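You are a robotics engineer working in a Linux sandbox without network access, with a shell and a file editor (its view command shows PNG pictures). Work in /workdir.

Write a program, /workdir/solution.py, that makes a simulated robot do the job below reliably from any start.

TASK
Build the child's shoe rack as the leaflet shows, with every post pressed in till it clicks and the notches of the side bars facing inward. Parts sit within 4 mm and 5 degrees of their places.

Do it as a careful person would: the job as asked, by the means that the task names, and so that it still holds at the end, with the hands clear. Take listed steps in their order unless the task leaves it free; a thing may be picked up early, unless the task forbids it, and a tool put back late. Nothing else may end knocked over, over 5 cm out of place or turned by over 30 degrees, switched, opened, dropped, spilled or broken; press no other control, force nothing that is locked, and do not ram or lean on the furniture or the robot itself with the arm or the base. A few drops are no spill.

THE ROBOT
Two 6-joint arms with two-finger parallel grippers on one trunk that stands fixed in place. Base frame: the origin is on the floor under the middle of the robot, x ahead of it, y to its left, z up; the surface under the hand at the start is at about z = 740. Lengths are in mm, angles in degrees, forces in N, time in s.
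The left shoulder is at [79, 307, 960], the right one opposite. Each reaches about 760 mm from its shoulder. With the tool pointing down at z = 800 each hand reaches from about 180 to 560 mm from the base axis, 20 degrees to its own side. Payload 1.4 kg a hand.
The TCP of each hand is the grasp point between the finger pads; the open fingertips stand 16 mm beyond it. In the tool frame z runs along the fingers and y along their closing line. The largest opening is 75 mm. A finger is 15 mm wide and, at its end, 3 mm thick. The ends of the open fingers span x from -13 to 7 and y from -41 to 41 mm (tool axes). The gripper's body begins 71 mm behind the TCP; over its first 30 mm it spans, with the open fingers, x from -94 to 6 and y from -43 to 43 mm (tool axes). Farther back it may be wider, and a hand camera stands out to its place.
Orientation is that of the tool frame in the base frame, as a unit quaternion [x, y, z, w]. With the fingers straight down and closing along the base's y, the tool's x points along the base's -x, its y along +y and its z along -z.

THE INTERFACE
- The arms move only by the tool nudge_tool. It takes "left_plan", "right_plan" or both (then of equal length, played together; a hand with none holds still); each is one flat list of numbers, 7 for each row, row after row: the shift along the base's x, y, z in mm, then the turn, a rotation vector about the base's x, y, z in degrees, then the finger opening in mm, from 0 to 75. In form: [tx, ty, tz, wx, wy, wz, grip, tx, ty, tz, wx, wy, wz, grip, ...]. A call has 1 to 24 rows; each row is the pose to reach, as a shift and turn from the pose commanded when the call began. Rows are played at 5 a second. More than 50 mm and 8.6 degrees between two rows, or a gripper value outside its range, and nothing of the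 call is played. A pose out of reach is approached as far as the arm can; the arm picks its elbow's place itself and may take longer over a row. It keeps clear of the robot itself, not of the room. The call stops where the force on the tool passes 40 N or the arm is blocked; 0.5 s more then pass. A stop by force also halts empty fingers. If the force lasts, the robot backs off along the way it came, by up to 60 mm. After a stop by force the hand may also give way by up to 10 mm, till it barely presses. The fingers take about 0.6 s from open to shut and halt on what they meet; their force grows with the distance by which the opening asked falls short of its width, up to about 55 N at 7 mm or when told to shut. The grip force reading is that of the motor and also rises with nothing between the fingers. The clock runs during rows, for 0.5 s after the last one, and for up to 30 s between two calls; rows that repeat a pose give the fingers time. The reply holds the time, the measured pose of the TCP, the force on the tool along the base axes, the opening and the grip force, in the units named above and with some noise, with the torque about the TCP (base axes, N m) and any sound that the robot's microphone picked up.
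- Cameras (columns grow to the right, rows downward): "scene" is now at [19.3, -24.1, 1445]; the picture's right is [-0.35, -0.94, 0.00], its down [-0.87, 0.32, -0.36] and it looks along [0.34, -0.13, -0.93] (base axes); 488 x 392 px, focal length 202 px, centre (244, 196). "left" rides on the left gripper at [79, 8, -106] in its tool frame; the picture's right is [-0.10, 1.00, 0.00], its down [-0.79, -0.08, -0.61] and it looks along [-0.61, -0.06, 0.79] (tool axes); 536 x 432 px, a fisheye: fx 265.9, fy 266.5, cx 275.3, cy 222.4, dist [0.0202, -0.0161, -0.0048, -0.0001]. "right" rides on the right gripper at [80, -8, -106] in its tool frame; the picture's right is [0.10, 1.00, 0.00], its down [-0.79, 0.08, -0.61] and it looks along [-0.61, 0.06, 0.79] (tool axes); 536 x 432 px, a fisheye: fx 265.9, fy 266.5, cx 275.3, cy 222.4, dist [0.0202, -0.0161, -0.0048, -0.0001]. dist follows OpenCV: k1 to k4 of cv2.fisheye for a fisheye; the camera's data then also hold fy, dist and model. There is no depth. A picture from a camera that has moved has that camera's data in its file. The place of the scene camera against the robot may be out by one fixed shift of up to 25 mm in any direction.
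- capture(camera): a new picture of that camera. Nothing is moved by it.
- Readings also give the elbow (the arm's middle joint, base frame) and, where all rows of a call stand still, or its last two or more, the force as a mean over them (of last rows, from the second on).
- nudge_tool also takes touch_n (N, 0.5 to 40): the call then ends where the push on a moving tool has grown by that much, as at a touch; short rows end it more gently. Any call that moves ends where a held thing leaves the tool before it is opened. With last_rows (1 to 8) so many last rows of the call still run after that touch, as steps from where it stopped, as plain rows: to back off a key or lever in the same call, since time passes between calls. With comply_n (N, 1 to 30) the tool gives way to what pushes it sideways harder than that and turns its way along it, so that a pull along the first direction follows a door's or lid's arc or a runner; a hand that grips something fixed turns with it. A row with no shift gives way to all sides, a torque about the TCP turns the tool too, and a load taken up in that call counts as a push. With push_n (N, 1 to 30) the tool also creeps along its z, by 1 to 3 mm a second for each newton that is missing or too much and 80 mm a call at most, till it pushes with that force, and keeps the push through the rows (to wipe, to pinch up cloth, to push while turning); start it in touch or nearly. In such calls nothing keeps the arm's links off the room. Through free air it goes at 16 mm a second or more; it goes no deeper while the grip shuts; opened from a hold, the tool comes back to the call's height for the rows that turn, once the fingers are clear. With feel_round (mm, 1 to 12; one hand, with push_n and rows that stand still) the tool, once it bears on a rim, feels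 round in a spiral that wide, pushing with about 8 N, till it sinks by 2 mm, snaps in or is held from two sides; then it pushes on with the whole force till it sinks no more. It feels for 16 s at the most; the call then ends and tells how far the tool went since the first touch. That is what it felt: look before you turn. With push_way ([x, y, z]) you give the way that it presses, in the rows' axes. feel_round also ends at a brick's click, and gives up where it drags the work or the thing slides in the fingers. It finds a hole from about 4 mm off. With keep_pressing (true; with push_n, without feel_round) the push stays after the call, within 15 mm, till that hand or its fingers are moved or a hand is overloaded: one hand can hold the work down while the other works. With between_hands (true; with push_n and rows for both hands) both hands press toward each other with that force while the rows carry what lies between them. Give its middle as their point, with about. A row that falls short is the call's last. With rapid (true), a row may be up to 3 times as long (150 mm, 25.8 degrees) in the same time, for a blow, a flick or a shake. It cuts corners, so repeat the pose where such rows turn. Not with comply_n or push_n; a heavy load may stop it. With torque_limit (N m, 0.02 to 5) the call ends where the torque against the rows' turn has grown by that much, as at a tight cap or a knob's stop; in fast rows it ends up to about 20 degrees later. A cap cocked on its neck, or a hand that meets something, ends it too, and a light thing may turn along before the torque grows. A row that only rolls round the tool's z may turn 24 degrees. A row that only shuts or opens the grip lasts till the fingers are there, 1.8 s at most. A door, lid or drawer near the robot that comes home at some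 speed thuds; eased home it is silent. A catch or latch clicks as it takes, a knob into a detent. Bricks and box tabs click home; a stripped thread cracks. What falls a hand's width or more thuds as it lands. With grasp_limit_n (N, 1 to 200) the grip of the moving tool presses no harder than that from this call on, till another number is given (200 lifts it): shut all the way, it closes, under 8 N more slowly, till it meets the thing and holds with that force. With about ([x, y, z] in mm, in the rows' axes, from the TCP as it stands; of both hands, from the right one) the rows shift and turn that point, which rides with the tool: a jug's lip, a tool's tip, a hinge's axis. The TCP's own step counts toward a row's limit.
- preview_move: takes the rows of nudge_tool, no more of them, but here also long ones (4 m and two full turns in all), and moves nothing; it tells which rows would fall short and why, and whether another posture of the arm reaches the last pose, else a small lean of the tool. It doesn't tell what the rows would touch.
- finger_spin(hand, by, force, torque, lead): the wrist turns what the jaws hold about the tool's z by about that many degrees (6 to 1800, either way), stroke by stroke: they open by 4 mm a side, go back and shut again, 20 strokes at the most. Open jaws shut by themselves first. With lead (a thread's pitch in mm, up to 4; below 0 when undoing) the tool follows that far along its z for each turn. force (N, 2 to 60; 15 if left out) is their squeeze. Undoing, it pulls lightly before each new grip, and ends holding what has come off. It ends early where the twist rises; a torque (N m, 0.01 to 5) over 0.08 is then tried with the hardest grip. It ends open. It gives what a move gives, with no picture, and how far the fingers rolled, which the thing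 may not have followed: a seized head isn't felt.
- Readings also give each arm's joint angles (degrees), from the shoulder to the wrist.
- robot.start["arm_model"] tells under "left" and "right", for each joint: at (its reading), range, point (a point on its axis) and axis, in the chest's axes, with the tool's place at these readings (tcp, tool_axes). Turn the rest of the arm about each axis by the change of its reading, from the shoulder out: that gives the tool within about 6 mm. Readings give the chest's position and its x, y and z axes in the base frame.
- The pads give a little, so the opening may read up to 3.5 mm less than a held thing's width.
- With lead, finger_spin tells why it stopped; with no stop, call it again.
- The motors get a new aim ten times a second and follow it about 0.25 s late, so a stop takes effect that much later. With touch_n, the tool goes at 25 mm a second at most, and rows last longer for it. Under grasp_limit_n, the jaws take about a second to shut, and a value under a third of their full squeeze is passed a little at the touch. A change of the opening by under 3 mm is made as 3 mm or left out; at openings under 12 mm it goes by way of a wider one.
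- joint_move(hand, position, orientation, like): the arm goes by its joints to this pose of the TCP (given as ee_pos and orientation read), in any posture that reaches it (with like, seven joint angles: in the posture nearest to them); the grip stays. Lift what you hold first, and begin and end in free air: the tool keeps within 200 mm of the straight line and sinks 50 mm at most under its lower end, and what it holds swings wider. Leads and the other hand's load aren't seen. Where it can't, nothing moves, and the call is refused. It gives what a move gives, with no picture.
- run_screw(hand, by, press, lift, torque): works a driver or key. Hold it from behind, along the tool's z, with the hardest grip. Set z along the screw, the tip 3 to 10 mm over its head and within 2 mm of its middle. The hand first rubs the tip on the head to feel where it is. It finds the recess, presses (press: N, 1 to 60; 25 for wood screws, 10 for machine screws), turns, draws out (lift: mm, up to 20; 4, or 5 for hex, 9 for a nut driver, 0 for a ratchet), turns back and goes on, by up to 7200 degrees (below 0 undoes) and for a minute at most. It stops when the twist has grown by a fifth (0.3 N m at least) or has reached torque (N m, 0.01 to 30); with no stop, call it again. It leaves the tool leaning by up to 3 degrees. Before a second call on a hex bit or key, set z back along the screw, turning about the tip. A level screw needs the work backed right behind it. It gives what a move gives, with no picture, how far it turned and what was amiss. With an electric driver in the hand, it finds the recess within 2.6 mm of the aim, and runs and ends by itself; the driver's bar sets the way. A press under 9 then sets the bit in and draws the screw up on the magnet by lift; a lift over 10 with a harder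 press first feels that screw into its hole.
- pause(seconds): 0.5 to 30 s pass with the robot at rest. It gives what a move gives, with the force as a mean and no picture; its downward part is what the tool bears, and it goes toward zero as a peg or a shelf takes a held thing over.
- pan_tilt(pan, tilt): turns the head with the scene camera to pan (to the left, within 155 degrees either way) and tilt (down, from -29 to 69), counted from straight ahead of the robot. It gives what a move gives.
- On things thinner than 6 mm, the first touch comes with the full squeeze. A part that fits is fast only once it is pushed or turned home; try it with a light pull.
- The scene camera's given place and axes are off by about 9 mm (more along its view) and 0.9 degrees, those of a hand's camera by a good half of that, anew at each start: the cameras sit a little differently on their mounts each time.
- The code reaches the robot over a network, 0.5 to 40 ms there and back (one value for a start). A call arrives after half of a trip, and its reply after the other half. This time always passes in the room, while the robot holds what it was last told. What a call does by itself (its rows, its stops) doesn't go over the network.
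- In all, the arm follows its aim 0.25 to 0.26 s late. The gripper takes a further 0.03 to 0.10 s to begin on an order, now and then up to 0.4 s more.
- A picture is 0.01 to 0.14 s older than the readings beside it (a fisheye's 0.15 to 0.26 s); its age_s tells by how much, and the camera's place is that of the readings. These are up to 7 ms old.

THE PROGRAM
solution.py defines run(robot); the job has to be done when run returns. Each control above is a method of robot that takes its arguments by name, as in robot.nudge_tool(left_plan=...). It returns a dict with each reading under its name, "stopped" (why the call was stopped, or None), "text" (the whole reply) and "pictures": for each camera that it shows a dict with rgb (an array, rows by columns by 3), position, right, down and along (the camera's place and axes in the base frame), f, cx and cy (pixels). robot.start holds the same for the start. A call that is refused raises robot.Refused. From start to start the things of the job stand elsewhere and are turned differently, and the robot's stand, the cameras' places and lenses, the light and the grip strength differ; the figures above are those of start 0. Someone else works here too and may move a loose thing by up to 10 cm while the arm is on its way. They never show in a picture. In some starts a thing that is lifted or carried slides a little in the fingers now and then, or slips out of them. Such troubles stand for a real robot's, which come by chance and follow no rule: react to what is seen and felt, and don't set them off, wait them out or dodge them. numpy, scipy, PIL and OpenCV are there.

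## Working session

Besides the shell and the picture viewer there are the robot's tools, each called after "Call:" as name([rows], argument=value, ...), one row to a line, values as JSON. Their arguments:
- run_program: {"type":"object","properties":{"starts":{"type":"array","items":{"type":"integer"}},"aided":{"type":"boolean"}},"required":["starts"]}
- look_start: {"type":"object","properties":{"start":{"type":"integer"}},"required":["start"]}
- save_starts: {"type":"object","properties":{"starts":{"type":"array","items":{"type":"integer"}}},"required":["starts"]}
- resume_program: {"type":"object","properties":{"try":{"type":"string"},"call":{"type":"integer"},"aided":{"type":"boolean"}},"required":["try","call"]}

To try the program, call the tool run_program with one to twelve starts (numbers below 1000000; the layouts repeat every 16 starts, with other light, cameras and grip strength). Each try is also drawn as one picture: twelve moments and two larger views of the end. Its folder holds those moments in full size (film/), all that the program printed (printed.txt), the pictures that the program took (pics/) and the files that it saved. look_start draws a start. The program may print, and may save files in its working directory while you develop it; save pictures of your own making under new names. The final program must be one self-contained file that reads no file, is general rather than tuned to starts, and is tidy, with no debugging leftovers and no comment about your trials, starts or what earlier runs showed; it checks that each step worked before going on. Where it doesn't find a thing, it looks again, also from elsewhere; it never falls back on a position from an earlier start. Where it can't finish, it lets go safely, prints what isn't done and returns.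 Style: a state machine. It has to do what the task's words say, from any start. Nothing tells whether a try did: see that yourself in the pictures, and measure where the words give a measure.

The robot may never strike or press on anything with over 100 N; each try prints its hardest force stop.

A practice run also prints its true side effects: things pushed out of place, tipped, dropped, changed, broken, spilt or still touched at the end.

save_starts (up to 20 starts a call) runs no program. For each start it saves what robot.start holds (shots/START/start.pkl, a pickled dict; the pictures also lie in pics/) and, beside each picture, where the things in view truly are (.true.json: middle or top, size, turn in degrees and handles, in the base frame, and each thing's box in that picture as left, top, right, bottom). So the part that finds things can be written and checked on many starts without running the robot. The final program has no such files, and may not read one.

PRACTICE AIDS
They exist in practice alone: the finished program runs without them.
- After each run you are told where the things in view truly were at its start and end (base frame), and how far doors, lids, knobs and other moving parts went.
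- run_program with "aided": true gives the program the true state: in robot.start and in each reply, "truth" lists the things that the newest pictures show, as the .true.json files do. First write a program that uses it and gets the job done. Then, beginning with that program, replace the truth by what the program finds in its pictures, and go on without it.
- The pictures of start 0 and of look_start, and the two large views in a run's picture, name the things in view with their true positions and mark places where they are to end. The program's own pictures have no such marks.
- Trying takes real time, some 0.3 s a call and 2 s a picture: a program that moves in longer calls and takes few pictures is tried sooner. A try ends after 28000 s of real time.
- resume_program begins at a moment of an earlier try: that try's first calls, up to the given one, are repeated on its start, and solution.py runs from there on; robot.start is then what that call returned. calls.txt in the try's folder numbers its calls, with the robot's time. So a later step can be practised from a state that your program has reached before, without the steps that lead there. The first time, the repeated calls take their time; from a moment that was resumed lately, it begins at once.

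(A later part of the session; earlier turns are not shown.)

```bash
cd /workdir && grep -n "fit: lower far rail" runs/021_start0/trace.txt | head -2; awk '/pick: lower far rail/{f=1} f{print; n++} n>110{exit}' runs/021_start0/trace.txt | cut -c1-260
```

```text
263:#258 fit: lower far rail ('right', 1.0, array([ 397.3, -118.1,  879.4]), array([ 0.3,  0. , -1. ]))
#251 pick: lower far rail ('right', 1.3, array([ 321.8, -558.6,  764.8]), array([-0., -0., -1.]))
      #253 t=376 right 24 rows [ 323.4 -556.3  823.9] F [0.4 0.4 2. ] w 29.9 
    look #254 right 0.2s known 21 ra2:63/89 ra15:62/66 ra18:41/66 ra17:37/60 ra16:43/46 ra19:48/64 ra20:33/57 po3:86/14 sh0:48/56 | shelf [ 1.2  0.5 -0.8]; rail [-0.2  0.8  0.8]
      #256 t=380 right 8 rows [ 318.2 -555.2  768.4] F [ 1.6 -0.2  2.3] w 29.9 
      #257 t=381 right 2 rows [ 319.3 -556.7  768. ] F [ 0.9 -0.3  4.7] w 10.8 
      #258 t=382 right 7 rows [ 318.9 -556.5  822.5] F [ 0.2  0.  -3.1] w 10.8 
#258 carry: lower far rail 
#258 fit: lower far rail ('right', 1.0, array([ 397.3, -118.1,  879.4]), array([ 0.3,  0. , -1. ]))
      #260 t=387 left 19 rows [ 298.6  468.5 1020. ] F [3.2 1.4 2.2] w 45.5 
      #262 t=392 right 24 rows [ 354.6 -113.   935.7] F [-0.2 -0.9  0.8] w 10.8 
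      #263 t=393 right 2 rows [ 355.7 -112.   935.4] F [-0.5  0.9  0.8] w 10.8 
    look #264 right 0.2s known 21 sh0:96/256 to13:96/69 mi11:92/12 po5:67/45 po1:100/18 po6:52/21 | shelf [ 1.8  0.9 -0.8]; rail [2.5 0.8 0.7]
       misfit [ 41.5  -4.6 -45.8  42.5  -4.3 -59.5] unsure 4.37
      #267 t=399 left 16 rows [270.2 108.7 985.7] F [ 3.6 -2.8  1.5] w 75.0 
    look #268 left 0.3s known 21 sh0:88/177 po1:92/91 mi11:84/81 to13:98/129 to14:95/136 ra15:95/38 po5:100/37 po8:99/82 po9:99/82 po10:95/82 po7:100/32 | shelf [ 1.9  0.9 -0.8]; rail [ 3.2  3.3 -1.4]
       misfit [ 42.3  -6.9 -44.3  42.6  -6.7 -54.7] unsure 2.06
      #271 t=403 left 7 rows [296.2  88.5 991.5] F [-3.6  1.2 -1.8] w 75.0 
    look #272 left 0.2s known 21 sh0:98/226 po1:88/68 mi11:94/107 to13:97/141 to14:98/125 ra15:69/42 po8:95/58 po9:100/67 po10:90/40 | shelf [ 1.7  0.8 -0.8]; rail [ 3.   2.6 -1.1]
       misfit [ 42.9  -6.3 -44.   42.1  -6.2 -53.7] unsure 1.91
      #275 t=408 left 14 rows [ 245.8   67.2 1039.1] F [ 2.1 -3.2  2.9] w 75.0 
    look #276 left 0.6s known 21 sh0:91/290 ra2:56/39 po1:97/92 mi11:91/80 mi12:88/120 to13:99/92 ra15:80/89 to14:97/38 ra20:100/68 ra19:88/52 po5:100/52 ra18:100/32 ra17:100/34 ra16:85/54 po6:83/30 po7:98/82 po8:98/82 po9:100/82 po10:100/82 po4:50/60 po3:82/6
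       misfit [ 43.4  -5.9 -45.8  42.5  -5.9 -52.5] unsure 1.66
      #278 t=412 right 8 rows [ 398.8 -113.1  920.2] F [-0.1 -0.5  2.2] w 10.8 
       hovered [ -1.    1.2 -23.8  -1.5   1.2 -24.6]
    look #279 left 0.4s known 21 sh0:87/291 ra2:64/42 po1:96/92 mi11:93/83 mi12:76/135 to13:99/92 ra15:65/84 to14:97/38 ra20:99/68 ra19:88/52 po5:98/51 ra18:100/32 ra17:100/34 ra16:83/54 po6:83/29 po7:99/82 po8:95/82 po9:100/82 po10:100/82 po4:50/60 po3:88/60 
       misfit [ -1.9  -5.7 -24.   -0.3  -4.7 -47.6] unsure 1.90
      #281 t=416 right 8 rows [ 397.7 -113.5  921.6] F [ 0.6 -0.5  0.9] w 10.8 
       hovered [  0.4   1.7 -25.6  -1.2   1.7 -25.8]
      #282 t=417 right 7 rows [ 396.8 -111.7  896.3] F [0.8 0.4 1.3] w 10.8 
      #283 t=419 right 5 rows [ 397.7 -121.8  896.3] F [3.2 5.6 0.8] w 10.8 
      #284 t=420 right 5 rows [ 398.6 -118.7  885.8] F [-4.  -2.6  0. ] w 10.8 
#284 secure: lower far rail 
      #285 t=422 right 2 rows [ 398.5 -118.8  886. ] F [ 0.3  0.8 -0.4] w 29.7 
      #286 t=424 right 6 rows [ 394.5 -116.9  939.9] F [ 0.6 -1.2 -2. ] w 29.7 
    look #287 left 0.4s known 21 sh0:89/291 ra2:58/43 po1:96/92 mi11:93/88 mi12:82/140 to13:100/92 ra15:87/97 to14:100/37 ra20:99/68 ra19:88/52 po5:98/50 ra18:100/32 ra17:100/35 ra16:87/53 po6:86/29 po7:96/82 po8:100/82 po9:100/82 po10:100/82 po4:47/60 po3:95/
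       seat misfit [-1.7 -0.  -2.  -1.4 -0.  -1.7] unsure z 2.41
    look #289 right 0.2s known 21 sh0:98/310 po1:88/16 ra15:95/73 to13:100/30 po6:82/40 po5:82/33 mi11:79/14 | shelf [ 1.4  0.5 -0.8]; rail [ 2.6 -0.6  1.5]
       seat misfit [-0.6  2.5 -2.5 -0.1  2.5 -2.4] unsure z 2.08
      #292 t=430 left 16 rows [351.4  94.8 946.6] F [-4.   2.5 -1.1] w 75.0 
    look #293 left 0.2s known 21 mi11:93/103 po1:99/77 sh0:100/108 to13:97/144 to14:98/137 ra15:94/34 po8:84/82 po9:99/82 po10:97/63 po7:95/42 | shelf [ 1.4  0.5 -0.8]; rail [2.4 1.5 1.3]
       seat misfit [-0.4  0.4 -2.2  0.   0.4 -2.3] unsure z 1.95
      #296 t=436 right 18 rows [ 353.5 -224.2  954.2] F [ 0.   0.9 -2.9] w 75.0 
    look #297 right 0.3s known 21 sh0:94/416 ra2:75/112 mi12:99/135 ra15:79/94 po1:90/21 mi11:80/35 ra19:99/78 ra20:100/69 ra18:60/84 ra17:54/81 ra16:59/79 po4:61/28 po3:46/28 po6:82/39 to13:97/30 | shelf [ 1.5  0.5 -0.8]; rail [1.9 1.2 1.9]
       seat misfit [ 0.6  0.8 -3.   0.3  0.8 -2.7] unsure z 1.65
#298 choose: lower far rail 
#298 pick: lower middle rail ('right', 1.0, array([ 322.8, -516.7,  764.7]), array([-0., -0., -1.]))
      #300 t=443 right 23 rows [ 322.2 -516.8  821.6] F [0.5 0.  2. ] w 30.4 
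    look #301 right 0.3s known 21 ra2:79/87 ra16:56/66 ra19:36/66 sh0:78/92 ra18:43/61 ra20:55/65 ra17:37/49 po3:64/14 | shelf [ 1.4  0.8 -1. ]; rail [0.7 0.2 0.8]
      #303 t=446 right 8 rows [ 318.7 -513.   765.9] F [ 1.5 -0.1  2. ] w 30.4 
      #304 t=447 right 2 rows [ 319.2 -513.6  765.5] F [ 0.  -0.1  5.2] w 10.8 
      #305 t=449 right 6 rows [ 320.8 -515.3  821.4] F [ 0.5  0.2 -2.9] w 10.8 
#305 carry: lower middle rail 
#305 fit: lower middle rail ('right', 0.6, array([ 358.9, -118.2,  877.4]), array([-0., -0., -1.]))
      #307 t=453 left 15 rows [ 298.6  471.3 1018.9] F [ 0.  -0.4 -1.8] w 75.0 
      #309 t=458 right 24 rows [ 315.4 -116.8  954.5] F [ 0.9 -0.8 -3.8] w 10.8 
      #310 t=460 right 5 rows [ 317.5 -114.8  934. ] F [-1.   1.3  1.5] w 10.8 
    look #311 right 0.2s known 21 sh0:94/260 po1:84/31 ra15:90/78 mi11:100/25 po6:88/16 to13:100/30 | shelf [ 2.   1.5 -1. ]; rail [3.3 0.2 1. ]
       misfit [ 40.9  -3.1 -46.9  43.4  -2.8 -59.2] unsure 3.65
      #314 t=465 left 16 rows [190.8 108.4 988.4] F [ 2.5 -1.2  1.1] w 75.0 
    look #315 left 0.2s known 21 sh0:90/258 mi11:96/74 to14:84/136 po1:100/29 to13:98/107 ra16:95/43 ra15:100/46 po5:100/46 po6:86/22 | shelf [ 2.  1. -1.]; rail [ 2.9  3.7 -2. ]
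       misfit [ 41.8  -7.6 -36.3  43.1  -6.5 -61.7] unsure 1.50
      #317 t=469 right 9 rows [ 359.2 -114.1  921.6] F [0.5 0.9 1.2] w 10.8 
       hovered [  0.3  -1.4 -25.1   0.1  -1.4 -25.8]
    look #318 left 0.3s known 21 sh0:84/257 mi11:95/78 to14:86/136 po1:100/29 to13:99/108 ra16:77/35 ra15:83/18 po5:100/45 po6:82/22 | shelf [ 1.9  1.1 -1. ]; rail [ 3.3  6.8 -0.8]
       misfit [ -0.1 -11.2 -31.6   0.3 -10.8 -46.8] unsure 1.64
      #320 t=472 right 8 rows [ 359.3 -118.6  918.6] F [0.  0.9 0.6] w 10.8 
       hovered [ -0.   -0.6 -25.   -0.   -0.5 -25.2]
      #321 t=474 right 7 rows [ 359.2 -118.4  895.5] F [0.7 0.2 2.2] w 10.8 
      #322 t=476 right 5 rows [ 362.5 -123.8  896.7] F [2.1 7.2 1.2] w 10.8 
      #323 t=477 right 5 rows [ 358.1 -122.5  884.4] F [0.8 1.9 1.4] w 10.8 
#323 secure: lower middle rail 
      #324 t=478 right 2 rows [ 356.3 -129.1  881.3] F [0.  0.3 1. ] w 29.7 
      #325 t=480 right 6 rows [ 356.3 -129.4  937.5] F [-1.  -0.7 -3.1] w 29.7 
    look #326 left 0.2s known 21 sh0:90/252 mi11:99/79 to14:85/136 po1:100/29 to13:99/106 ra16:96/53 ra15:91/53 po5:100/46 po6:83/23 | shelf [ 1.7  1.1 -1. ]; rail [ 3.7  2.8 -0.4]
       seat misfit [ 0.3  0.   0.3 -1.5 -0.  -1.4] unsure z 2.62
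    look #328 right 0.2s known 21 sh0:97/212 ra16:96/71 to13:100/37 ra15:100/48 po4:73/26 po1:93/14 mi12:100/20 | shelf [ 1.8  1.2 -1. ]; rail [3.1 0.5 0.1]
       seat misfit [ 0.2  2.3  0.4  0.1  2.3 -2.6] unsure z 2.07
      #331 t=485 left 6 rows [257.3  76.2 928. ] F [-0.8 -0.3  2. ] w 75.0 
    look #332 left 0.3s known 21 sh0:95/224 mi11:97/92 to13:91/121 to14:97/105 po5:94/17 ra16:97/35 ra15:84/32 po1:95/44 po7:92/12 | shelf [ 1.7  1.2 -1. ]; rail [3.2 1.9 0.9]
       seat misfit [-0.1  1.  -1.   0.   1.  -2.7] unsure z 1.83
      #335 t=489 right 12 rows [ 339.6 -174.6  965. ] F [3.1 2.1 1.2] w 75.0 
    look #336 right 0.4s known 21 sh0:94/332 mi12:99/85 po1:95/37 mi11:100/98 to13:99/136 to14:93/96 ra16:79/94 ra15:93/59 ra20:89/53 po3:57/21 ra19:100/46 po5:86/58 ra18:93/27 po10:100/43 po9:100/22 ra2:81/32 | shelf [ 1.7  1.1 -1. ]; rail [2.4 1.3 1.1]
       seat misfit [ 0.6  1.4 -1.8  0.7  1.4 -2.4] unsure z 1.54
#337 choose: lower middle rail 
#337 pick: lower near rail ('right', 0.7, array([ 323.8, -390.8,  764.4]), array([-0., -0., -1.]))
      #339 t=495 right 17 rows [ 321.1 -392.9  820.6] F [0.2 0.5 2.4] w 30.1 
    look #340 right 0.2s known 21 ra2:54/122 sh0:86/141 ra19:97/67 ra17:97/64 ra18:96/46 ra20:89/45 po4:70/56 | shelf [ 1.5  1.1 -1. ]; rail [1.3 0.4 0.3]
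      #342 t=498 right 8 rows [ 320.1 -394.2  767.8] F [1.  0.1 1.7] w 30.1 
      #343 t=499 right 2 rows [ 319.8 -394.   767.4] F [ 1.4 -0.4  5. ] w 10.8 
      #344 t=501 right 6 rows [ 321.4 -395.3  824. ] F [-0.2  0.4 -3. ] w 10.8 
#344 carry: lower near rail 
#344 fit: lower near rail ('right', 0.3, array([ 318.6, -120.2,  880. ]), array([-0.,  0., -1.]))
      #346 t=505 left 18 rows [ 301.6  468.  1018.5] F [-3.1 -3.3 -3.1] w 75.0 
      #348 t=511 right 24 rows [ 279.5 -116.7  936.3] F [-0.5  0.9  0.7] w 10.8 
    look #349 right 0.2s known 21 sh0:95/286 po1:42/24 mi11:83/36 ra16:87/78 ra15:93/74 to13:100/37 po6:97/37 | shelf [ 1.3  1.4 -1. ]; rail [2.7 3.1 2.4]
       misfit [ 39.1  -3.7 -46.2  40.2  -3.3 -60.2] unsure 3.72
      #352 t=516 left 15 rows [214.2 109.  984.3] F [ 3.4 -3.2  0.5] w 75.0 
    look #353 left 0.3s known 21 sh0:83/247 po1:92/65 mi11:95/55 to13:94/127 to14:85/136 ra16:96/55 ra15:97/58 ra19:82/45 po5:100/45 po6:79/24 po8:100/55 po9:100/37 po10:100/21 | shelf [ 1.3  1.1 -1. ]; rail [ 3.4  4.2 -0.9]
       misfit [ 39.6  -5.2 -44.   40.1  -5.  -55.8] unsure 1.50
      #355 t=520 right 9 rows [ 318.  -115.3  922.5] F [-0.5  0.6  1. ] w 10.8 
       hovered [  0.7  -0.9 -24.8   0.9  -0.8 -26. ]
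    look #356 left 0.3s known 21 sh0:91/274 po1:94/64 mi11:96/54 to13:97/127 to14:86/136 ra19:91/47 ra15:93/55 po5:100/45 po6:75/24 po8:100/54 po9:100/37 po10:100/20 | shelf [ 1.3  1.1 -1. ]; rail [ 2.4  4.2 -1.4]
       misfit [  0.8  -7.7 -23.7   1.   -6.6 -49. ] unsure 1.61
       hovered [  0.7  -1.2 -20.4   1.   -0.6 -29.5]
      #358 t=523 right 7 rows [ 316.7 -116.1  899.9] F [-0.1  0.   3.5] w 10.8 
      #359 t=524 right 5 rows [ 322.5 -124.   899. ] F [2.7 5.8 0.4] w 10.8 
      #360 t=526 right 5 rows [ 319.9 -120.5  887.1] F [-0.3 -1.4  3. ] w 10.8 
#360 secure: lower near rail 
      #361 t=527 right 2 rows [ 322.  -124.   885.8] F [-0.1 -0.1  1.9] w 29.7 
      #362 t=529 right 6 rows [ 322.5 -125.2  942.6] F [-0.4 -0.3 -2.5] w 29.7 
    look #363 left 0.3s known 21 sh0:79/268 po1:97/63 mi11:97/58 to13:98/125 to14:85/136 ra19:100/50 ra16:98/55 ra15:98/58 po5:100/45 po6:80/25 po8:100/53 po9:100/36 po10:100/20 | shelf [ 1.1  1.3 -1. ]; rail [ 1.3  3.2 -0.7]
```

View /workdir/runs/021_start0/film.png

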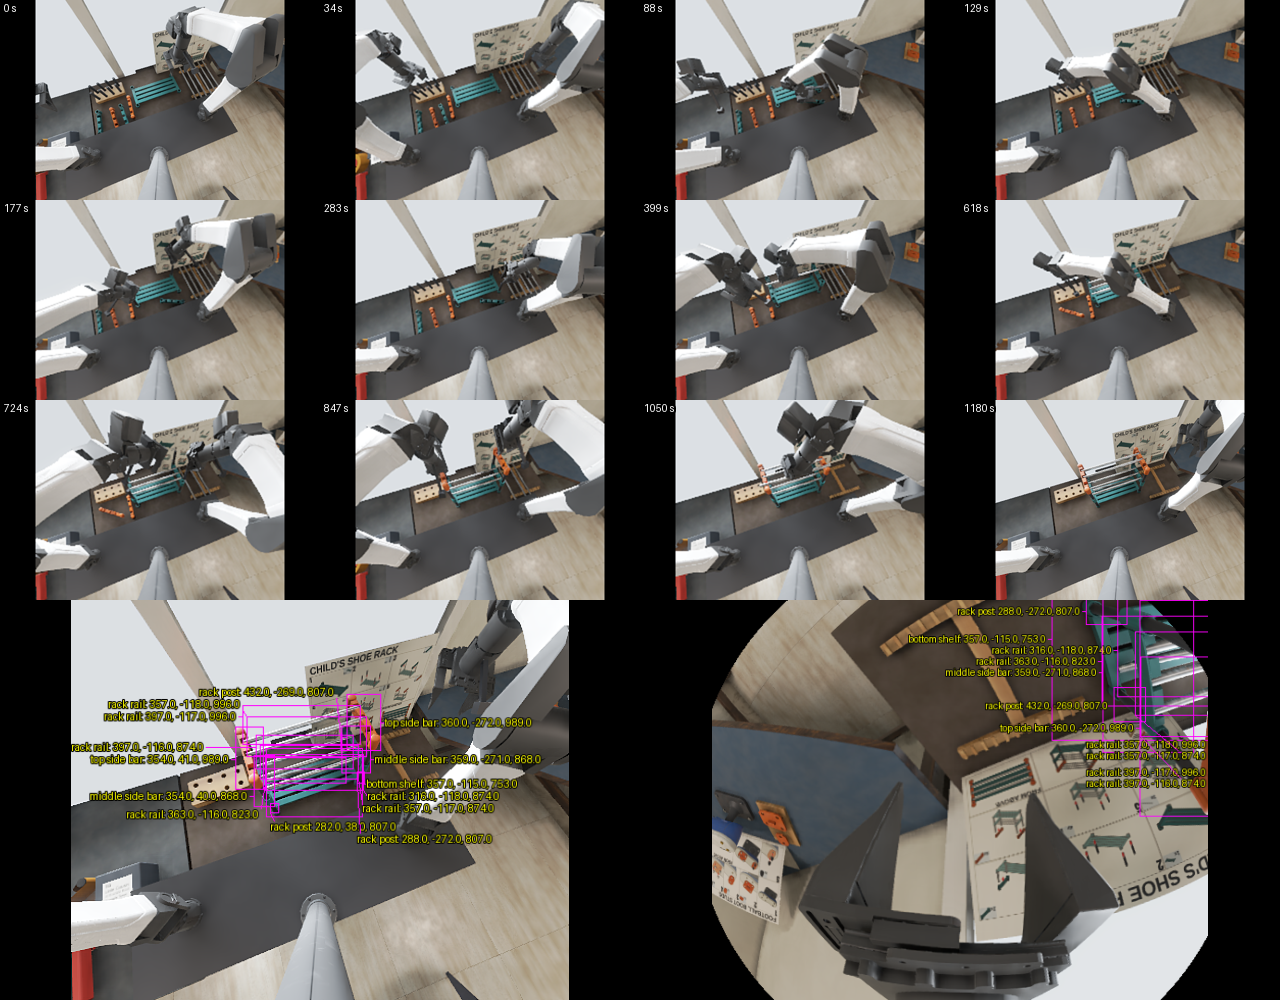

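```bash
cd /workdir && cat > dev/x.py <<'EOF'
from ed import sub
sub('src/h_job.py',
('FORCES, BAR_FORCES = ', 'def leaflet():'),
'''FORCES = {POST: (16, 20, 24, 28), MIDDLE_BAR: (10,), TOP_BAR: (10,), RAIL: (4,)}
RAIL_ENTRY = turn("y", -90) @ at(6.5 - RAIL.length / 2, 0, 3) @ turn("y", -3) @ at(RAIL.length / 2) @ turn("y", 90)
PECKS = np.vstack([0 * UP, 3 * RING[[0, 12, 4, 16, 8, 20]]])


class Seat:
    """Where a part belongs on the shelf, and how deep it goes in. It is done once a click or a look has borne that out."""

    def __init__(self, name, kind, T, depth):
        self.name, self.kind, self.pose, self.depth = name, kind, T, depth
        self.part, self.done = None, False
        self.tries = self.presses = self.relays = self.troubles = 0

    def empty(self):
        self.part, self.done, self.presses = None, False, 0


''',
'self.zones, self.reviews, self.searches, self.inspections = {}, [], 0, 0', 'self.zones, self.reviews, self.searches = {}, [], 0',
'if state in ("pick", "hand_over", "set_down", "fit"):', 'if state in ("pick", "hand_over", "set_down", "fit", "lay"):',
'if state in ("fit", "secure", "press") and', 'if state in ("fit", "lay", "secure", "press") and',
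('    def watch(self', '    # Taking hold.'),
'''    def watch(self, hand, part, **wishes):
        """The hand looks at the feet of a post or bar, and at what bears them, from the side: along the jaws if it is held."""
        T = self.belief.where(part)
        across = self.belief.tool(part.hand)[:3, 1] if part.hand else T[:3, 0]
        rises, distance = ((-25, 0, 15), 210) if part.kind is POST else ((-100, -25, 0, 15), 240)
        points = np.vstack([feet(part.kind, T) + rise * UP for rise in rises])
        return self.look_at(hand, points, distance, across=across, part=part, **wishes)

    def empty_notches(self, hand, bar, seats):
        """Those seats of rails whose notch in the bar looks empty from two sides, and filled from none."""
        shelf, eyes, readings = self.belief.shelf, [], {seat: [] for seat in seats}
        for _ in range(4):
            doubted = [seat for seat in seats if min(readings[seat], default=1) > 0.55]
            if not doubted:
                break
            points = apply(bar.pose, [(x, y, 26) for x in (0, 30) for y in (-SOCKET_Y, 0, SOCKET_Y)])
            way = unit(-bar.pose[:3, 0] - shelf.pose[:3, 1] - 0.8 * UP)
            view = self.look_at(hand, points, 220, across=5 * way, unlike=eyes)
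            eyes.append(self.belief.camera(hand)[:3, 3])
            for seat in doubted if view and not bar.misses else ():
                readings[seat] += self.sight.bareness(view, bar, seat.part, shelf.pose @ seat.pose)
        return [seat for seat, values in readings.items() if len(values) > 1 and min(values) > 0.65]

''',
'self.claim(move.hand, T, FORCES[-1] * (move.action == "press")))', 'claim)',
'''        self.reach(move.hand, shifted(T, -HOVER * way), move.opening, way, ''',
'''        claim = self.claim(move.hand, T, FORCES[part.kind][-1] * (move.action == "press"))
        self.reach(move.hand, shifted(T, -HOVER * way), move.opening, way, ''',
('    def push_home(self', '    def future_of('),
'''    # Putting in.

    def goal(self, place, shift):
        """The pose of the hand that brings its part to a shifted place, both given in the shelf's axes."""
        move, place = self.move, self.belief.shelf.pose @ shifted(place, shift)
        return moved_with(move.part.kind, move.tool @ move.part.pose, place, move.tool)

    def come_over(self, place):
        """Brings the held part over its seat and looks at the rack from that hand. Returns the room that the arm needs."""
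        move, seat = self.move, self.seat
        claim = self.claim(move.hand, self.goal(seat.pose, 0), FORCES[seat.kind][-1])
        self.reach(move.hand, self.goal(place, (seat.depth + 28) * UP), way=-UP, claim=claim)
        self.unsettle(move.part)
        self.unsettle(self.belief.shelf, 0.5)
        self.look(move.hand)
        return claim

    def check_goal(self):
        move, T = self.move, self.goal(self.seat.pose, 0)
        if self.belief.shelf.misses:
            raise Trouble("the shelf is not where it was")
        cost = self.planner.rate(move.hand, T[None], move.opening, "fit", move.part)[0]
        if norm(between(move.tool, T)[:3]) > 25 or np.isinf(cost):
            raise Trouble(f"the {move.part.kind.name} or the shelf has moved")

    def hover(self, place, height, good, lined_up=False):
        """Settles at a height over a place till the held part is in line with it, to about so many mm."""
        hand, part = self.move.hand, self.move.part
        for again in range(4):
            off = norm(self.misfit(part, self.belief.shelf.pose @ place)[:, :2]).max()
            if (again or lined_up) and off < good + 0.15 * again:
                break
            self.arms[hand].settle(self.goal(place, height * UP), -UP)
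            self.check_load(hand)

    def height(self):
        """How far the part is above its seat, on the whole."""
        return -self.misfit(self.seat.part or self.move.part, self.belief.shelf.pose @ self.seat.pose)[:, 2].mean()

    def lower(self, place, height):
        """Lowers the held part from a height into its seat; whether it went in. A post first feels for its socket."""
        arm, seat = self.arms[self.move.hand], self.seat
        if seat.kind is POST:
            arm.glide(self.goal(place, (seat.depth - 10) * UP), -UP, height - seat.depth + 10, 4.5)
            height = seat.depth - 10
            if self.height() > height + 5:
                return False
        arm.glide(self.goal(place, -0.5 * UP), -UP, height, 4.5)
        return arm.clicks or self.height() < 7 if seat.kind is POST else self.is_seen_in()

    def is_seen_in(self):
        """Whether the held part has sunk into its seat; it may have tipped or missed, which only a picture tells."""
        belief, part = self.belief, self.move.part
        belief.jolt(part.hand)
        self.unsettle(part, 0.6)
        self.unsettle(belief.shelf, 0.5)
        self.look(OTHER[part.hand])
        belief.jolt(part.hand)
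        return norm(self.misfit(part, belief.shelf.pose @ self.seat.pose)).max() < 7.5 and not belief.shelf.misses

    def push_home(self, hand):
        """Presses a post ever harder till it clicks; a bar only needs a light push."""
        arm, seat = self.arms[hand], self.seat
        q, seat.presses = arm.q, seat.presses + 1
        try:
            for force in FORCES[seat.kind]:
                if not arm.clicks:
                    arm.press(q, self.belief.tool(hand)[:3, 3], force)
        except Trouble as trouble:
            print(f"{seat.name}: {trouble}")
        seat.done = arm.take_clicks() > 0 and seat.kind is POST
        arm.relax(q)
        self.unsettle(self.belief.shelf, 0.7)

    # Thinking ahead.

''',
('''        seats = next((left for left''', '''        self.later_seat, self.move = self.rescue()'''),
'''        seats = next((left for left in ([s for s in step if not s.done] for step in self.steps) if left), None)
        if not seats:
            return "finish"
        self.seat = min(seats, key=lambda seat: (seat.part is None) != (seat.kind is RAIL))
        self.planner.whim = min(self.seat.troubles, 3) * 0.7
        if self.seat.part:
            return {POST: "press", RAIL: "check_rails"}.get(self.seat.kind, "check_bar")
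''',
'seats if self.seat.kind in BARS else seats[:1], surcharges)[0]', 'seats if self.seat.kind in BARS else [self.seat], surcharges)[0]',
'''        return self.move.action

''', '''        return "lay" if self.move.action == "fit" and part.kind is RAIL else self.move.action

''',
('    def fit(self):', '    def recover(self):'),
'''    def fit(self):
        """Lines the held post or bar up over its seat by both cameras, and lowers it in; if need be, a little aside."""
        move, seat, part = self.move, self.seat, self.move.part
        claim, watcher, eyes = self.come_over(seat.pose), OTHER[move.hand], []
        for _ in range(3):
            seen = part.seen
            self.watch(watcher, part, unlike=eyes, avoid=claim)
            eyes.append(self.belief.camera(watcher)[:3, 3])
            if part.seen > seen and self.unsure(part) < 1.6 and self.unsure(part, [2]) < 3:
                break
        if self.unsure(part) > 2.8 + 0.5 * seat.troubles:
            raise Trouble(f"the {part.kind.name} and its seat are not seen well enough")
        self.check_goal()
        height = seat.depth + np.clip(4 + 2 * self.unsure(part, [2]), 7, 15)
        self.hover(seat.pose, height, 1.0)
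        self.unsettle(part, 0.3)
        self.look(move.hand)
        self.look(watcher)
        self.arms[move.hand].take_clicks()
        seat.tries += 1
        for peck in PECKS if part.kind is POST else [PECKS[max(seat.tries - 2, 0) % len(PECKS)]]:
            self.hover(shifted(seat.pose, peck), height, 1.0, not peck.any())
            if self.lower(shifted(seat.pose, peck), height):
                return "secure"
            self.arms[move.hand].withdraw(UP, height - self.height() + 8)
        raise Trouble(f"the {part.kind.name} doesn't go in")

    def lay(self):
        """A rail goes in with one end first, slides on till that end touches the back of its notch, and is then levelled."""
        seat, arm = self.seat, self.arms[self.move.hand]
        place = shifted(seat.pose, 1.3 * PECKS[max(seat.tries - 1, 0) % len(PECKS)])
        entry, height = place @ RAIL_ENTRY, seat.depth + 11
        self.come_over(entry)
        self.check_goal()
        self.hover(entry, height, 2.0)
        seat.tries += 1
        arm.glide(self.goal(entry, -0.5 * UP), -UP, height, 4.5)
        arm.shove(self.goal(entry, [-14, 0, 0]))
        arm.shove(self.goal(place, [-5, 0, -2]))
        if self.height() > 11:
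            raise Trouble("the rail doesn't go in")
        return "secure"

    def secure(self):
        """The part is in its seat: it is pressed home, and the hand lets go."""
        belief, move, seat, part = self.belief, self.move, self.seat, self.move.part
        if part.kind is not RAIL:
            self.push_home(move.hand)
        if part.kind is POST and not seat.done and not self.is_seen_in():
            seat.empty()
            raise Trouble("the post has missed its socket")
        belief.put(part, belief.shelf.pose @ seat.pose, SEATED, belief.shelf)
        seat.part, part.built, part.side = part, True, 9
        self.planner.shunned.clear()
        self.let_go(move, -UP)
        self.unsettle(belief.shelf, 1 if part.kind is RAIL else 0.5)
        return "choose"

    def press(self):
        """Takes hold of a post that has not clicked, or of a bar that stands too high, and presses it again."""
        seat = self.seat
        if seat.presses >= 3:
            print(f"{seat.name}: pressed three times, but it is not sure that it is home")
            seat.done = True
            return "choose"
        move = self.move = self.planner.easiest(seat.part, "press")
        if np.isinf(move.cost):
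            raise Trouble("no hand can press it")
        self.take_hold(move)
        self.push_home(move.hand)
        self.let_go(move, -UP)
        return "choose"

    def check_bar(self):
        """Measures whether a bar has sunk all the way onto both its posts."""
        belief, seat, bar = self.belief, self.seat, self.seat.part
        belief.put(bar, belief.shelf.pose @ seat.pose, spread([1, 1, 4], [2, 1, 0.5]), belief.shelf)
        watcher, eyes = OTHER[self.move.hand], []
        self.look(watcher)
        for hand in (watcher, OTHER[watcher], watcher):
            high = self.misfit(bar, belief.shelf.pose @ seat.pose)[:, 2].min() < -3
            if bar.misses or self.unsure(bar, [2]) > 1.5 or high:
                self.watch(hand, bar, unlike=eyes)
                eyes.append(belief.camera(hand)[:3, 3])
        if bar.misses > 2 and not belief.shelf.misses:
            self.write_off(bar)
            raise Trouble(f"the {bar.kind.name} is not on its posts")
        if high:
            return "press"
        belief.put(bar, belief.shelf.pose @ seat.pose, SEATED, belief.shelf)
        seat.done = True
        return "choose"

    def check_rails(self):
        """Each hand looks into the notches of the bar across from it. A rail that rides on a bar is to be laid anew."""
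        belief = self.belief
        step = next(i for i, step in enumerate(self.steps) if self.seat in step)
        seats = [seat for seat in self.steps[step] if not seat.done]
        right, left = (self.empty_notches(hand, bar.part, seats) for hand, bar in zip(HANDS, self.steps[step - 1][::-1]))
        for seat in seats:
            seat.done = seat not in left + right
            if not seat.done:
                print(f"{seat.name}: it doesn't lie in its notches")
                lean, rail = (seat in left) - (seat in right), seat.part
                place = shifted(seat.pose, [4 * lean, 0, 14 - 7 * abs(lean)]) @ turn("y", -2.5 * lean)
                belief.put(rail, belief.shelf.pose @ place, SEATED, belief.shelf)
                seat.empty()
                seat.troubles += 2
                rail.built = False
        return "choose"

''',
'if not seat.done()]', 'if not seat.done]',
)
sub('src/d_sight.py',
'if thing.kind is RAIL and (thing.hand or thing.built):', 'if thing.kind is RAIL and (thing.hand or thing.base is belief.shelf):',
'    def from_above(self',
'''    def bareness(self, view, bar, rail, place):
        """How much of the bar's colour shows where the end of a seated rail would hide it: a list of one value or none.

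        The rail mirrors that colour in places; so the palest line along it counts.
        """
        def cast(shape, T):
            return shape.cast(inv(T)[:3, 3], rays @ T[:3, :3])

        def tint(P):
            r, g, _ = sample(view.rgb, view.pixels(P)).T
            return ((g - r) / (g + r + 20)).T * (1 if bar.kind.colour == "teal" else -1)
        back = inv(self.belief.camera(view.name))
        B, X = back @ bar.pose, back @ place
        way, side = np.sign(apply(inv(X), B[:3, 3])[2]) * UP, unit(np.cross(UP, inv(X)[:3, 3]))
        lines = apply(X, np.arange(-4, 5)[:, None, None] * side + np.arange(130, 158)[:, None] * way)
        rays = unit(lines.reshape(-1, 3))
        front, behind = cast(RAIL.shape, X), cast(bar.kind.shape, B)
        P = rays * np.minimum(front, 1e4)[:, None]
        telling = view.shows(P) & (front < behind) & np.isfinite(behind)
        telling &= np.isinf(cast(Rod(7.5, 340), back @ shifted(place, 14 * UP)))
        telling &= self.unhidden(P, P, None, *self.surroundings(view.name, [bar, rail]))
        telling = telling.reshape(len(lines), -1)
        telling &= telling.sum(1)[:, None] >= 8
        face = apply(B, [(9.2, y, z) for y in range(-58, 59, 2) for z in (11, 15)])
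        face, used = face[view.shows(face)], telling.any(1)
        if used.sum() < 6 or len(np.unique(view.pixels(lines[telling]).round(), axis=0)) < 25 or not len(face):
            return []
        full = np.percentile(tint(face[None]), 70)
        return [np.min((tint(lines) * telling).sum(1)[used] / telling.sum(1)[used]) / full] if full > 0.08 else []

    def from_above(self''')
sub('src/f_arm.py',
'''        self.sides, self.opening, self.clicks = np.ones(6), WIDE, 0''', '''        self.sides, self.opening, self.clicks, self.creeping = np.ones(6), WIDE, 0, False''',
'''        self.aim = rows[-1]
''', '''        self.aim, self.creeping = rows[-1], True
''',
'''        """Both arms go on creeping for a moment after a move, and a picture is older than its readings."""
        self.heed(self.robot.pause(seconds=0.5))
''', '''        """An arm goes on creeping for a moment after a move, and a picture is older than its readings."""
        if any(arm.creeping for arm in self.arms.values()):
            self.heed(self.robot.pause(seconds=0.5))
        for arm in self.arms.values():
            arm.creeping = False
''')
EOF
(cd dev && python x.py) && sed -i "s/fit secure press inspect recover/fit lay secure press check_bar check_rails recover/" mk.sh dev/fake.py && sed -i "s/if name in('pick','hand_over','set_down','fit'): log/if name in('pick','hand_over','set_down','fit','lay'): log/" dev/fake.py && cat dev/snap.py
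```

```text
import pickle, os, time, io, traceback
def dump_obj(obj, path):
    names = {id(v): k for k, v in globals().items() if isinstance(v, Kind) or (isinstance(v, type) and v.__module__ == Kind.__module__)}
    class P(pickle.Pickler):
        def persistent_id(s, o):
            if id(o) in names: return names[id(o)]
            if isinstance(o, View): return '<view>'
            if type(o).__name__ in ('Proxy', 'Fake'): return '<robot>'
    with open(path, 'wb') as f: P(f).dump(obj)
def load_obj(path, robot=None):
    class U(pickle.Unpickler):
        def persistent_load(s, k): return None if k == '<view>' else robot if k == '<robot>' else globals()[k]
    return U(open(path, 'rb')).load()
```

```bash
cd /workdir && cat > dev/x.py <<'EOF'
from ed import sub
sub('src/h_job.py',
'self.misfit(self.seat.part or self.move.part, self', 'self.misfit(self.move.part, self',
'"""How far the part is above its seat, on the whole."""', '"""How far the held part is above its seat, on the whole."""',
'''        parts = self.loose(self.seat.kind)
''', '''        parts = self.loose(self.seat.kind)
        parts = [part for part in parts if part.base is self.belief.shelf] or parts
''',
('''        for seat in seats:
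            seat.done = seat not in left''', '''    def recover(self):'''),
'''        for seat in seats:
            seat.done = seat not in left + right
        if left or right:
            seat = self.seat = (left + right)[0]
            lean, rail = (seat in left) - (seat in right), seat.part
            place = shifted(seat.pose, [4 * lean, 0, 14 - 7 * abs(lean)]) @ turn("y", -2.5 * lean)
            belief.put(rail, belief.shelf.pose @ place, SEATED, belief.shelf)
            rail.built = False
            seat.empty()
            raise Trouble("the rail doesn't lie in its notches")
        return "choose"

''')
sub('dev/trace.py',
('def hover(s, arm', 'Sight.follow, Job'),
'''def hover(s, place, *a):
    _hover(s, place, *a); log('       hovered', s.misfit(s.move.part, s.belief.shelf.pose @ place).ravel())
_bare, _height = Sight.bareness, Job.height
def bare(s, view, bar, rail, place):
    r = _bare(s, view, bar, rail, place); log('       bareness', apply(inv(s.belief.shelf.pose), place[:3, 3]), '%.2f' % r[0] if r else None); return r
def height(s):
    r = _height(s); log('       height %.1f' % r); return r
Sight.bareness, Job.height = bare, height
''',
"if p and p.built: log(", "if p and p.built and p is s.seat.part and p.kind in BARS: log(",
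"('pick', 'fit', 'hand_over', 'set_down')", "('pick', 'fit', 'lay', 'hand_over', 'set_down')")
sub('dev/fake.py',
"    def follow(view,t):\n", "    def follow(view,t):\n        if t.kind is RAIL and (t.hand or t.base is b.shelf): return\n",
"job.sight.discover=discover;", "bare=job.sight.bareness\n    def bareness(v,*a):\n        v.rgb=v.rgb*0+([50,150,150] if a[0].kind is MIDDLE_BAR else [200,100,30]); r=[.2 for _ in bare(v,*a)]; log.append('b%d'%len(r)); return r\n    job.sight.bareness=bareness; job.sight.discover=discover;",
"v.rgb=v.rgb*0+([50,150,150] if a[0].kind is MIDDLE_BAR else [200,100,30]);", "v.rgb=v.rgb*0+np.float32([50,150,150] if a[0].kind is MIDDLE_BAR else [200,100,30]);")
EOF
(cd dev && python x.py) && time python dev/fake.py 0 4 0 2>&1 | tail -20; cat dev/fk.sh
```

```text
The rack is built.
L4 74s calls 295 pics 105 rows 2609 worst (0, 'pick', 'upper far rail', 'right') Ppl1 fl1 Ppl7 hl fr0 Ppl0 fl0 Ppl1 fl1 Mpl5 fl1 Mpl6 sl Mpl1 fl0 Rpr3 lr Rpr2 lr Rpr2 lr b1 b1 b0 b1 Tpl7 sl Ppl2 fl1 Ppl7 hl fr0 Ppl1 fl0 Ppl3 fl2 Tpl2 fl0 Tpr2 fr0 Rpr7 lr Rpr7 lr Rpr6 lr b0 b0 b1 b0 b0 b0 b0 b0 b0 b1 b0 b0 b0 b0 b0 b0 b1 b0
The rack is built.
L0 72s calls 297 pics 103 rows 2655 worst (2, 'pick', 'upper near rail', 'right') Ppl0 fl0 Ppr1 fr0 Ppl0 fl0 Ppr1 fr0 Mpr6 fr2 Mpl6 fl3 Rpr1 lr Rpr1 lr Rpr1 lr b0 b0 b0 b0 b0 b0 b0 b0 b0 b0 b0 b0 b1 b1 b0 b1 Tpl7 sl Ppl1 fl0 Ppr2 fr0 Ppl0 fl0 Ppr2 fr0 Tpl2 fl1 Tpl10 sl Tpr2 fr0 Rpr3 lr Rpr5 lr Rpr5 lr b0 b0 b0 b1 b1 b1 b1 b1 b0 b0 b0 b0
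#!/bin/bash
# fk.sh flip  (background, both cores)
export OMP_NUM_THREADS=1
python fake.py $1 0 1 2 3 4 5 6 7 > f0.txt 2>&1 & sleep 2; python fake.py $1 8 9 10 11 12 13 14 15 > f1.txt 2>&1; wait; ./fs.sh
real	2m26.959s
user	2m15.762s
sys	0m8.660s
```

```bash
cd /workdir && cat > dev/t72.py <<'EOF'
from common import *
job=snap('21.0',363); b=job.belief; s=job.sight
S=b.shelf.pose
steps=leaflet(); bars=b.of(MIDDLE_BAR); rails=b.of(RAIL)[:3]
for t in b.things[1:]: b.lose(t)
for t,seat in zip(bars+rails+b.of(POST)[:4],steps[1]+steps[2]+steps[0]): b.put(t,S@seat.pose,SEATED,b.shelf)
v=View('left',ST['pictures']['left']); v.rgb=v.rgb*0+np.float32([50,150,150])
b.arm=lambda h:np.array([[0,0,0,1.]])
for dist in(160,220,300):
  print('dist',dist,' azimuth off the rail axis: ',list(range(0,91,10)))
  for el in range(10,70,5):
    line=''
    for az in range(0,91,10):
        c=apply(bars[0].pose,[10,0,26]); d=np.cos(el*DEG)*(np.cos(az*DEG)*bars[0].pose[:3,0]+np.sin(az*DEG)*S[:3,1])+np.sin(el*DEG)*UP
        z=-d; x=unit(np.cross(z,UP)); C=pose(np.c_[x,np.cross(z,x),z],c+dist*d); b.camera=lambda n:C
        line+=' '+''.join('%d'%len(s.bareness(v,bars[0],r,r.pose)) for r in rails)
    print('el',el,line)
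EOF
python dev/t72.py
```

```text
dist 160  azimuth off the rail axis:  [0, 10, 20, 30, 40, 50, 60, 70, 80, 90]
el 10  101 110 110 111 111 111 011 011 011 000
el 15  101 100 110 111 111 111 111 111 011 000
el 20  001 100 110 110 111 111 111 111 011 000
el 25  000 100 100 110 111 111 111 111 000 000
el 30  000 100 100 110 110 111 111 111 000 000
el 35  000 000 100 100 110 110 111 111 000 000
el 40  000 000 100 100 110 110 110 110 000 000
el 45  000 000 000 100 100 110 110 100 000 000
el 50  000 000 000 000 100 100 100 100 000 000
el 55  000 000 000 000 100 100 000 000 000 000
el 60  000 000 000 000 000 000 000 000 000 000
el 65  000 000 000 000 000 000 000 000 000 000
dist 220  azimuth off the rail axis:  [0, 10, 20, 30, 40, 50, 60, 70, 80, 90]
el 10  101 110 111 111 111 111 011 011 011 000
el 15  000 100 110 111 111 111 111 111 111 000
el 20  000 100 110 111 111 111 111 111 111 000
el 25  000 100 100 110 111 111 111 111 100 000
el 30  000 000 100 110 110 111 111 111 100 000
el 35  000 000 100 100 110 111 111 111 100 000
el 40  000 000 000 100 110 110 110 100 100 000
el 45  000 000 000 100 100 110 110 100 000 000
el 50  000 000 000 000 100 100 100 000 000 000
el 55  000 000 000 000 000 000 000 000 000 000
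el 60  000 000 000 000 000 000 000 000 000 000
el 65  000 000 000 000 000 000 000 000 000 000
dist 300  azimuth off the rail axis:  [0, 10, 20, 30, 40, 50, 60, 70, 80, 90]
el 10  101 110 111 111 111 111 111 011 011 000
el 15  000 100 111 111 111 111 111 111 111 000
el 20  000 100 110 111 111 111 111 111 111 000
el 25  000 000 100 111 111 111 111 111 100 000
el 30  000 000 100 110 111 111 111 111 100 000
el 35  000 000 000 100 110 111 111 111 100 000
el 40  000 000 000 100 110 110 111 100 100 000
el 45  000 000 000 000 100 100 110 100 000 000
el 50  000 000 000 000 000 100 100 000 000 000
el 55  000 000 000 000 000 000 000 000 000 000
el 60  000 000 000 000 000 000 000 000 000 000
el 65  000 000 000 000 000 000 000 000 000 000
```

```bash
cd /workdir && cat > dev/x.py <<'EOF'
from ed import sub
sub('src/h_job.py',
'way = unit(-bar.pose[:3, 0] - shelf.pose[:3, 1] - 0.8 * UP)', 'way = -unit(0.55 * bar.pose[:3, 0] + shelf.pose[:3, 1] + 0.52 * UP)',
'self.look_at(hand, points, 220, across=5 * way, unlike=eyes)', 'self.look_at(hand, points, 240, across=15 * way, unlike=eyes)')
EOF
(cd dev && python x.py); cat > dev/t73.py <<'EOF'
from fake import *
import fake
def go(n):
    def prepare(job): pass
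    L=LAY[n]; rb=Fake(n); job=rb.job=Job(rb); b=job.belief; job.state='x'
    b.put(b.shelf,L['shelf'],spread(1,.1)); job.room.window,job.room.leaflet_end=L['wall'][[0,2]]+[-8,8]
    for t,k in zip(b.things[1:3],('block','holder')): b.put(t,L[k],spread(1,.1))
    job.room.take_stock()
    for h in HANDS: job.reach(h,job.PARKS[h],WIDE)
    def look(h):
        v=job.sight.view(h,rb.start['pictures'][h]); return v
    job.look=look; bare=job.sight.bareness; log=[]
    def bareness(v,*a):
        v.rgb=v.rgb*0+np.float32([50,150,150] if a[0].kind is MIDDLE_BAR else [200,100,30]); r=[.2 for _ in bare(v,*a)]
        c=apply(inv(a[0].pose),b.camera(v.name)[:3,3])-[10,0,26]; tag='%s(%d,%d,%d)'%(v.name[0],abs(heading(c)),np.arcsin(c[2]/norm(c))/DEG,norm(c))
        if tag not in log: log.append(tag)
        log.append(str(len(r))); return r
    job.sight.bareness=bareness
    for k,step in enumerate(job.steps):
        for s in step:
            s.part=next(t for t in b.of(s.kind) if t.pose is None); b.put(s.part,b.shelf.pose@s.pose,SEATED,b.shelf); s.part.built=True
        if s.kind is RAIL: job.seat=s; job.check_rails(); log.append('|')
    print(n,' '.join(log),flush=True)
for n in sys.argv[1:]: go(int(n))
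EOF
python dev/t73.py $(seq 0 15)
```

```text
0 l(38,30,327) 1 1 1 | l(39,20,329) 1 1 1 r(28,8,346) 1 1 1 |
1 l(54,16,319) 1 1 1 r(22,28,331) 1 0 0 r(20,38,340) 0 0 r(20,38,339) 0 0 r(26,25,348) 1 0 | l(51,18,327) 0 1 1 0 l(53,17,355) 0 0 r(24,18,289) 1 1 1 |
2 l(55,31,291) 1 1 1 | l(52,23,304) 1 1 1 r(12,29,340) 0 0 0 0 0 0 r(13,29,315) 0 0 0 r(16,13,362) 1 1 0 |
3 l(57,28,340) 1 1 1 r(10,22,337) 1 0 0 | l(55,11,345) 1 1 1 r(32,37,361) 1 0 0 r(29,35,271) 0 0 r(25,26,317) 1 0 r(33,22,341) 1 |
4 l(55,28,340) 1 1 1 r(10,30,346) 0 0 0 r(10,30,345) 0 0 0 r(12,22,338) 1 0 0 | l(53,11,345) 1 1 1 r(25,22,295) 1 1 0 r(24,37,291) 0 r(27,26,318) 0 r(32,25,318) 1 |
5 l(50,34,269) 1 1 1 | l(41,21,241) 1 1 1 r(3,24,345) 0 0 0 0 0 0 0 0 0 0 0 0 |
6 l(53,19,319) 1 1 1 r(19,28,331) 1 0 0 r(20,31,332) 0 0 0 0 r(23,37,352) 0 0 | l(50,18,329) 1 1 1 r(20,22,341) 1 1 0 r(23,15,299) 1 |
7 l(54,24,328) 1 1 1 r(20,34,302) 0 0 0 0 0 0 r(19,31,350) 1 0 0 r(18,25,330) 0 0 | l(49,17,327) 1 1 1 r(22,24,345) 1 1 0 r(24,35,324) 0 r(26,17,300) 1 |
8 l(56,19,329) 1 1 1 r(54,53,212) 1 0 0 r(54,53,211) 0 0 r(25,33,344) 0 0 r(24,23,357) 1 0 | l(49,11,345) 1 1 1 r(29,22,295) 1 1 1 |
9 l(55,33,282) 1 1 1 | l(52,25,332) 1 1 1 r(33,11,596) 0 0 0 0 0 0 0 0 0 0 0 0 |
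10 l(58,29,311) 1 1 1 | l(48,32,308) 1 1 1 r(16,11,559) 0 0 0 r(2,21,341) 0 0 0 r(4,19,353) 0 0 0 r(4,22,346) 0 0 0 |
11 l(57,21,348) 1 1 1 r(41,23,604) 0 0 0 | l(41,22,351) 1 1 1 r(41,11,568) 0 0 0 r(15,23,339) 1 0 0 r(16,28,340) 0 0 r(32,13,363) 1 1 |
12 l(53,31,291) 1 1 1 | l(46,23,291) 1 1 1 r(14,29,339) 0 0 0 0 0 0 r(13,29,338) 0 0 0 r(11,15,357) 1 0 0 |
13 l(54,19,318) 1 1 1 r(19,28,331) 1 0 0 r(20,32,332) 0 0 r(22,38,346) 0 0 r(23,25,347) 1 0 | l(54,18,326) 0 1 1 l(54,18,327) 0 l(56,17,354) 0 l(44,17,340) 0 r(21,21,273) 1 1 0 0 r(27,21,359) 1 |
14 l(54,19,319) 1 1 1 r(19,28,330) 1 0 0 r(20,32,331) 0 0 r(22,38,345) 0 0 r(23,25,348) 1 0 | l(54,18,326) 0 1 1 0 l(56,17,355) 0 l(44,17,341) 0 r(21,21,273) 1 1 0 r(25,30,315) 0 r(25,31,315) 0 0 |
15 l(61,32,282) 1 1 1 | l(46,23,304) 1 1 1 r(17,29,340) 1 0 0 r(17,29,339) 0 0 0 0 r(15,15,357) 1 0 |
```

```bash
cd /workdir && sed -e "s/job.sight.bareness=bareness/job.sight.bareness=bareness; en=job.empty_notches; job.empty_notches=lambda h,bar,seats: en('left',bar,seats) if h=='right' else []/" dev/t73.py > dev/t74.py && python dev/t74.py 0 1 2 3 5 9 10 11; python -c "
import pickle; s=pickle.load(open('/workdir/shots/0/start.pkl','rb')); print(s['arm_model']['left']['range'])
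L=pickle.load(open('/workdir/dev/layouts.pkl','rb')) if 0 else 0"
```

```text
0 l(61,33,288) 1 1 1 | l(68,26,201) 1 1 1 |
1 l(63,25,347) 1 1 1 | l(73,32,325) 1 1 1 |
2 l(64,33,289) 1 1 1 | l(75,29,308) 1 1 1 |
3 l(52,25,348) 1 1 1 | l(60,29,308) 1 1 1 |
5 l(67,35,262) 1 1 1 | l(62,26,211) 1 1 1 |
9 l(61,37,262) 1 1 1 | l(74,27,218) 1 1 1 |
10 l(57,36,256) 1 1 1 | l(67,29,308) 1 1 1 |
11 l(65,37,262) 1 1 1 | l(78,28,217) 1 0 0 l(73,23,183) 1 1 |
[[-148.0, 173.0], [-88.0, 118.0], [0.0, 0.0], [2.0, 175.0], [-88.0, 88.0], [2.0, 178.0], [-118.0, 118.0]]
```

```bash
cd /workdir && cat > dev/x.py <<'EOF'
from ed import sub
sub('src/h_job.py',
('    def empty_notches(self', '    # Taking hold.'),
'''    def empty_notches(self, bar, seats):
        """Those seats of rails whose notch in the bar looks empty from two places, and filled from none.

        The notches are seen best from low down in front of the rack, where the farther arm gets more easily.
        """
        belief, eyes, readings = self.belief, [], {seat: [] for seat in seats}
        farther = max(HANDS, key=lambda hand: norm(belief.kin[hand].points[0] - belief.shelf.pose[:3, 3]))
        for hand in (farther, farther, OTHER[farther], farther):
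            doubted = [seat for seat in seats if min(readings[seat], default=1) > 0.55]
            if not doubted:
                break
            points = apply(bar.pose, [(x, y, 26) for x in (0, 30) for y in (-SOCKET_Y, 0, SOCKET_Y)])
            way = unit(0.65 * bar.pose[:3, 0] + belief.shelf.pose[:3, 1] + 0.55 * UP)
            view = self.look_at(hand, points, 240, across=8 * way, unlike=eyes)
            eyes.append(belief.camera(hand)[:3, 3])
            for seat in doubted if view and not bar.misses else ():
                readings[seat] += self.sight.bareness(view, bar, seat.part, belief.shelf.pose @ seat.pose)
        return [seat for seat, values in readings.items() if len(values) > 1 and min(values) > 0.65]

''',
'''"""Each hand looks into the notches of the bar across from it. A rail that rides on a bar is to be laid anew."""''',
'''"""Looks into the notches of both bars. A rail that rides on a bar is to be laid anew."""''',
'''right, left = (self.empty_notches(hand, bar.part, seats) for hand, bar in zip(HANDS, self.steps[step - 1][::-1]))''',
'''left, right = (self.empty_notches(bar.part, seats) for bar in self.steps[step - 1])''')
EOF
(cd dev && python x.py); python dev/t73.py $(seq 0 15)
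```

```text
0 l(61,33,288) 1 1 1 l(39,24,309) 1 1 1 | l(64,23,217) 1 1 1 l(38,26,300) 1 1 1 |
1 r(46,22,306) 1 1 1 r(65,32,292) 1 1 1 | r(43,16,325) 1 1 1 r(60,26,225) 1 1 1 |
2 r(44,21,312) 1 1 1 r(43,22,257) 1 1 1 | r(49,36,300) 1 1 1 r(58,26,225) 1 1 1 |
3 l(52,25,348) 1 1 1 l(57,30,345) 1 1 1 | l(73,27,335) 1 1 1 l(59,28,313) 1 1 1 |
4 l(53,25,347) 1 1 1 l(56,30,346) 1 1 1 | l(75,27,335) 1 1 1 l(57,29,313) 1 1 1 |
5 l(53,40,239) 1 1 0 l(45,27,286) 1 l(42,20,360) 1 1 1 | l(69,27,220) 1 1 1 l(36,20,335) 1 1 1 |
6 r(51,22,339) 1 1 1 r(67,32,292) 1 1 1 | r(54,21,345) 1 1 1 r(67,26,351) 1 1 1 |
7 l(65,25,346) 1 1 1 l(45,24,317) 1 1 1 | l(73,34,271) 1 1 1 l(49,22,330) 1 1 1 |
8 r(48,22,339) 1 1 1 r(64,36,297) 1 1 1 | r(51,22,345) 1 1 1 r(56,27,214) 1 1 1 |
9 l(51,33,272) 1 1 1 l(49,31,286) 1 1 1 | l(85,34,270) 0 0 0 l(70,23,215) 0 1 1 r(17,14,358) 1 l(45,22,350) 1 1 1 |
10 l(57,36,256) 1 1 1 l(52,24,316) 1 1 1 | l(66,33,271) 1 1 1 l(52,28,314) 1 1 1 |
11 l(65,37,262) 1 1 1 l(51,22,325) 1 1 1 | l(89,34,269) 0 0 0 l(73,28,200) 1 1 1 l(53,24,335) 1 1 1 |
12 r(46,21,313) 1 1 1 r(61,32,292) 1 1 1 | r(44,20,362) 1 1 1 r(56,26,225) 1 1 1 |
13 l(60,25,346) 1 1 1 l(50,24,316) 1 1 1 | l(68,34,271) 1 1 1 l(54,22,330) 1 1 1 |
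14 r(51,22,339) 1 1 1 r(67,32,293) 1 1 1 | r(54,22,345) 1 1 1 r(81,34,337) 0 0 0 r(64,19,256) 1 1 1 |
15 r(50,21,312) 1 1 1 r(56,32,292) 1 1 1 | r(48,20,360) 1 1 1 r(83,29,340) 0 0 0 r(49,11,310) 1 1 1 |
```

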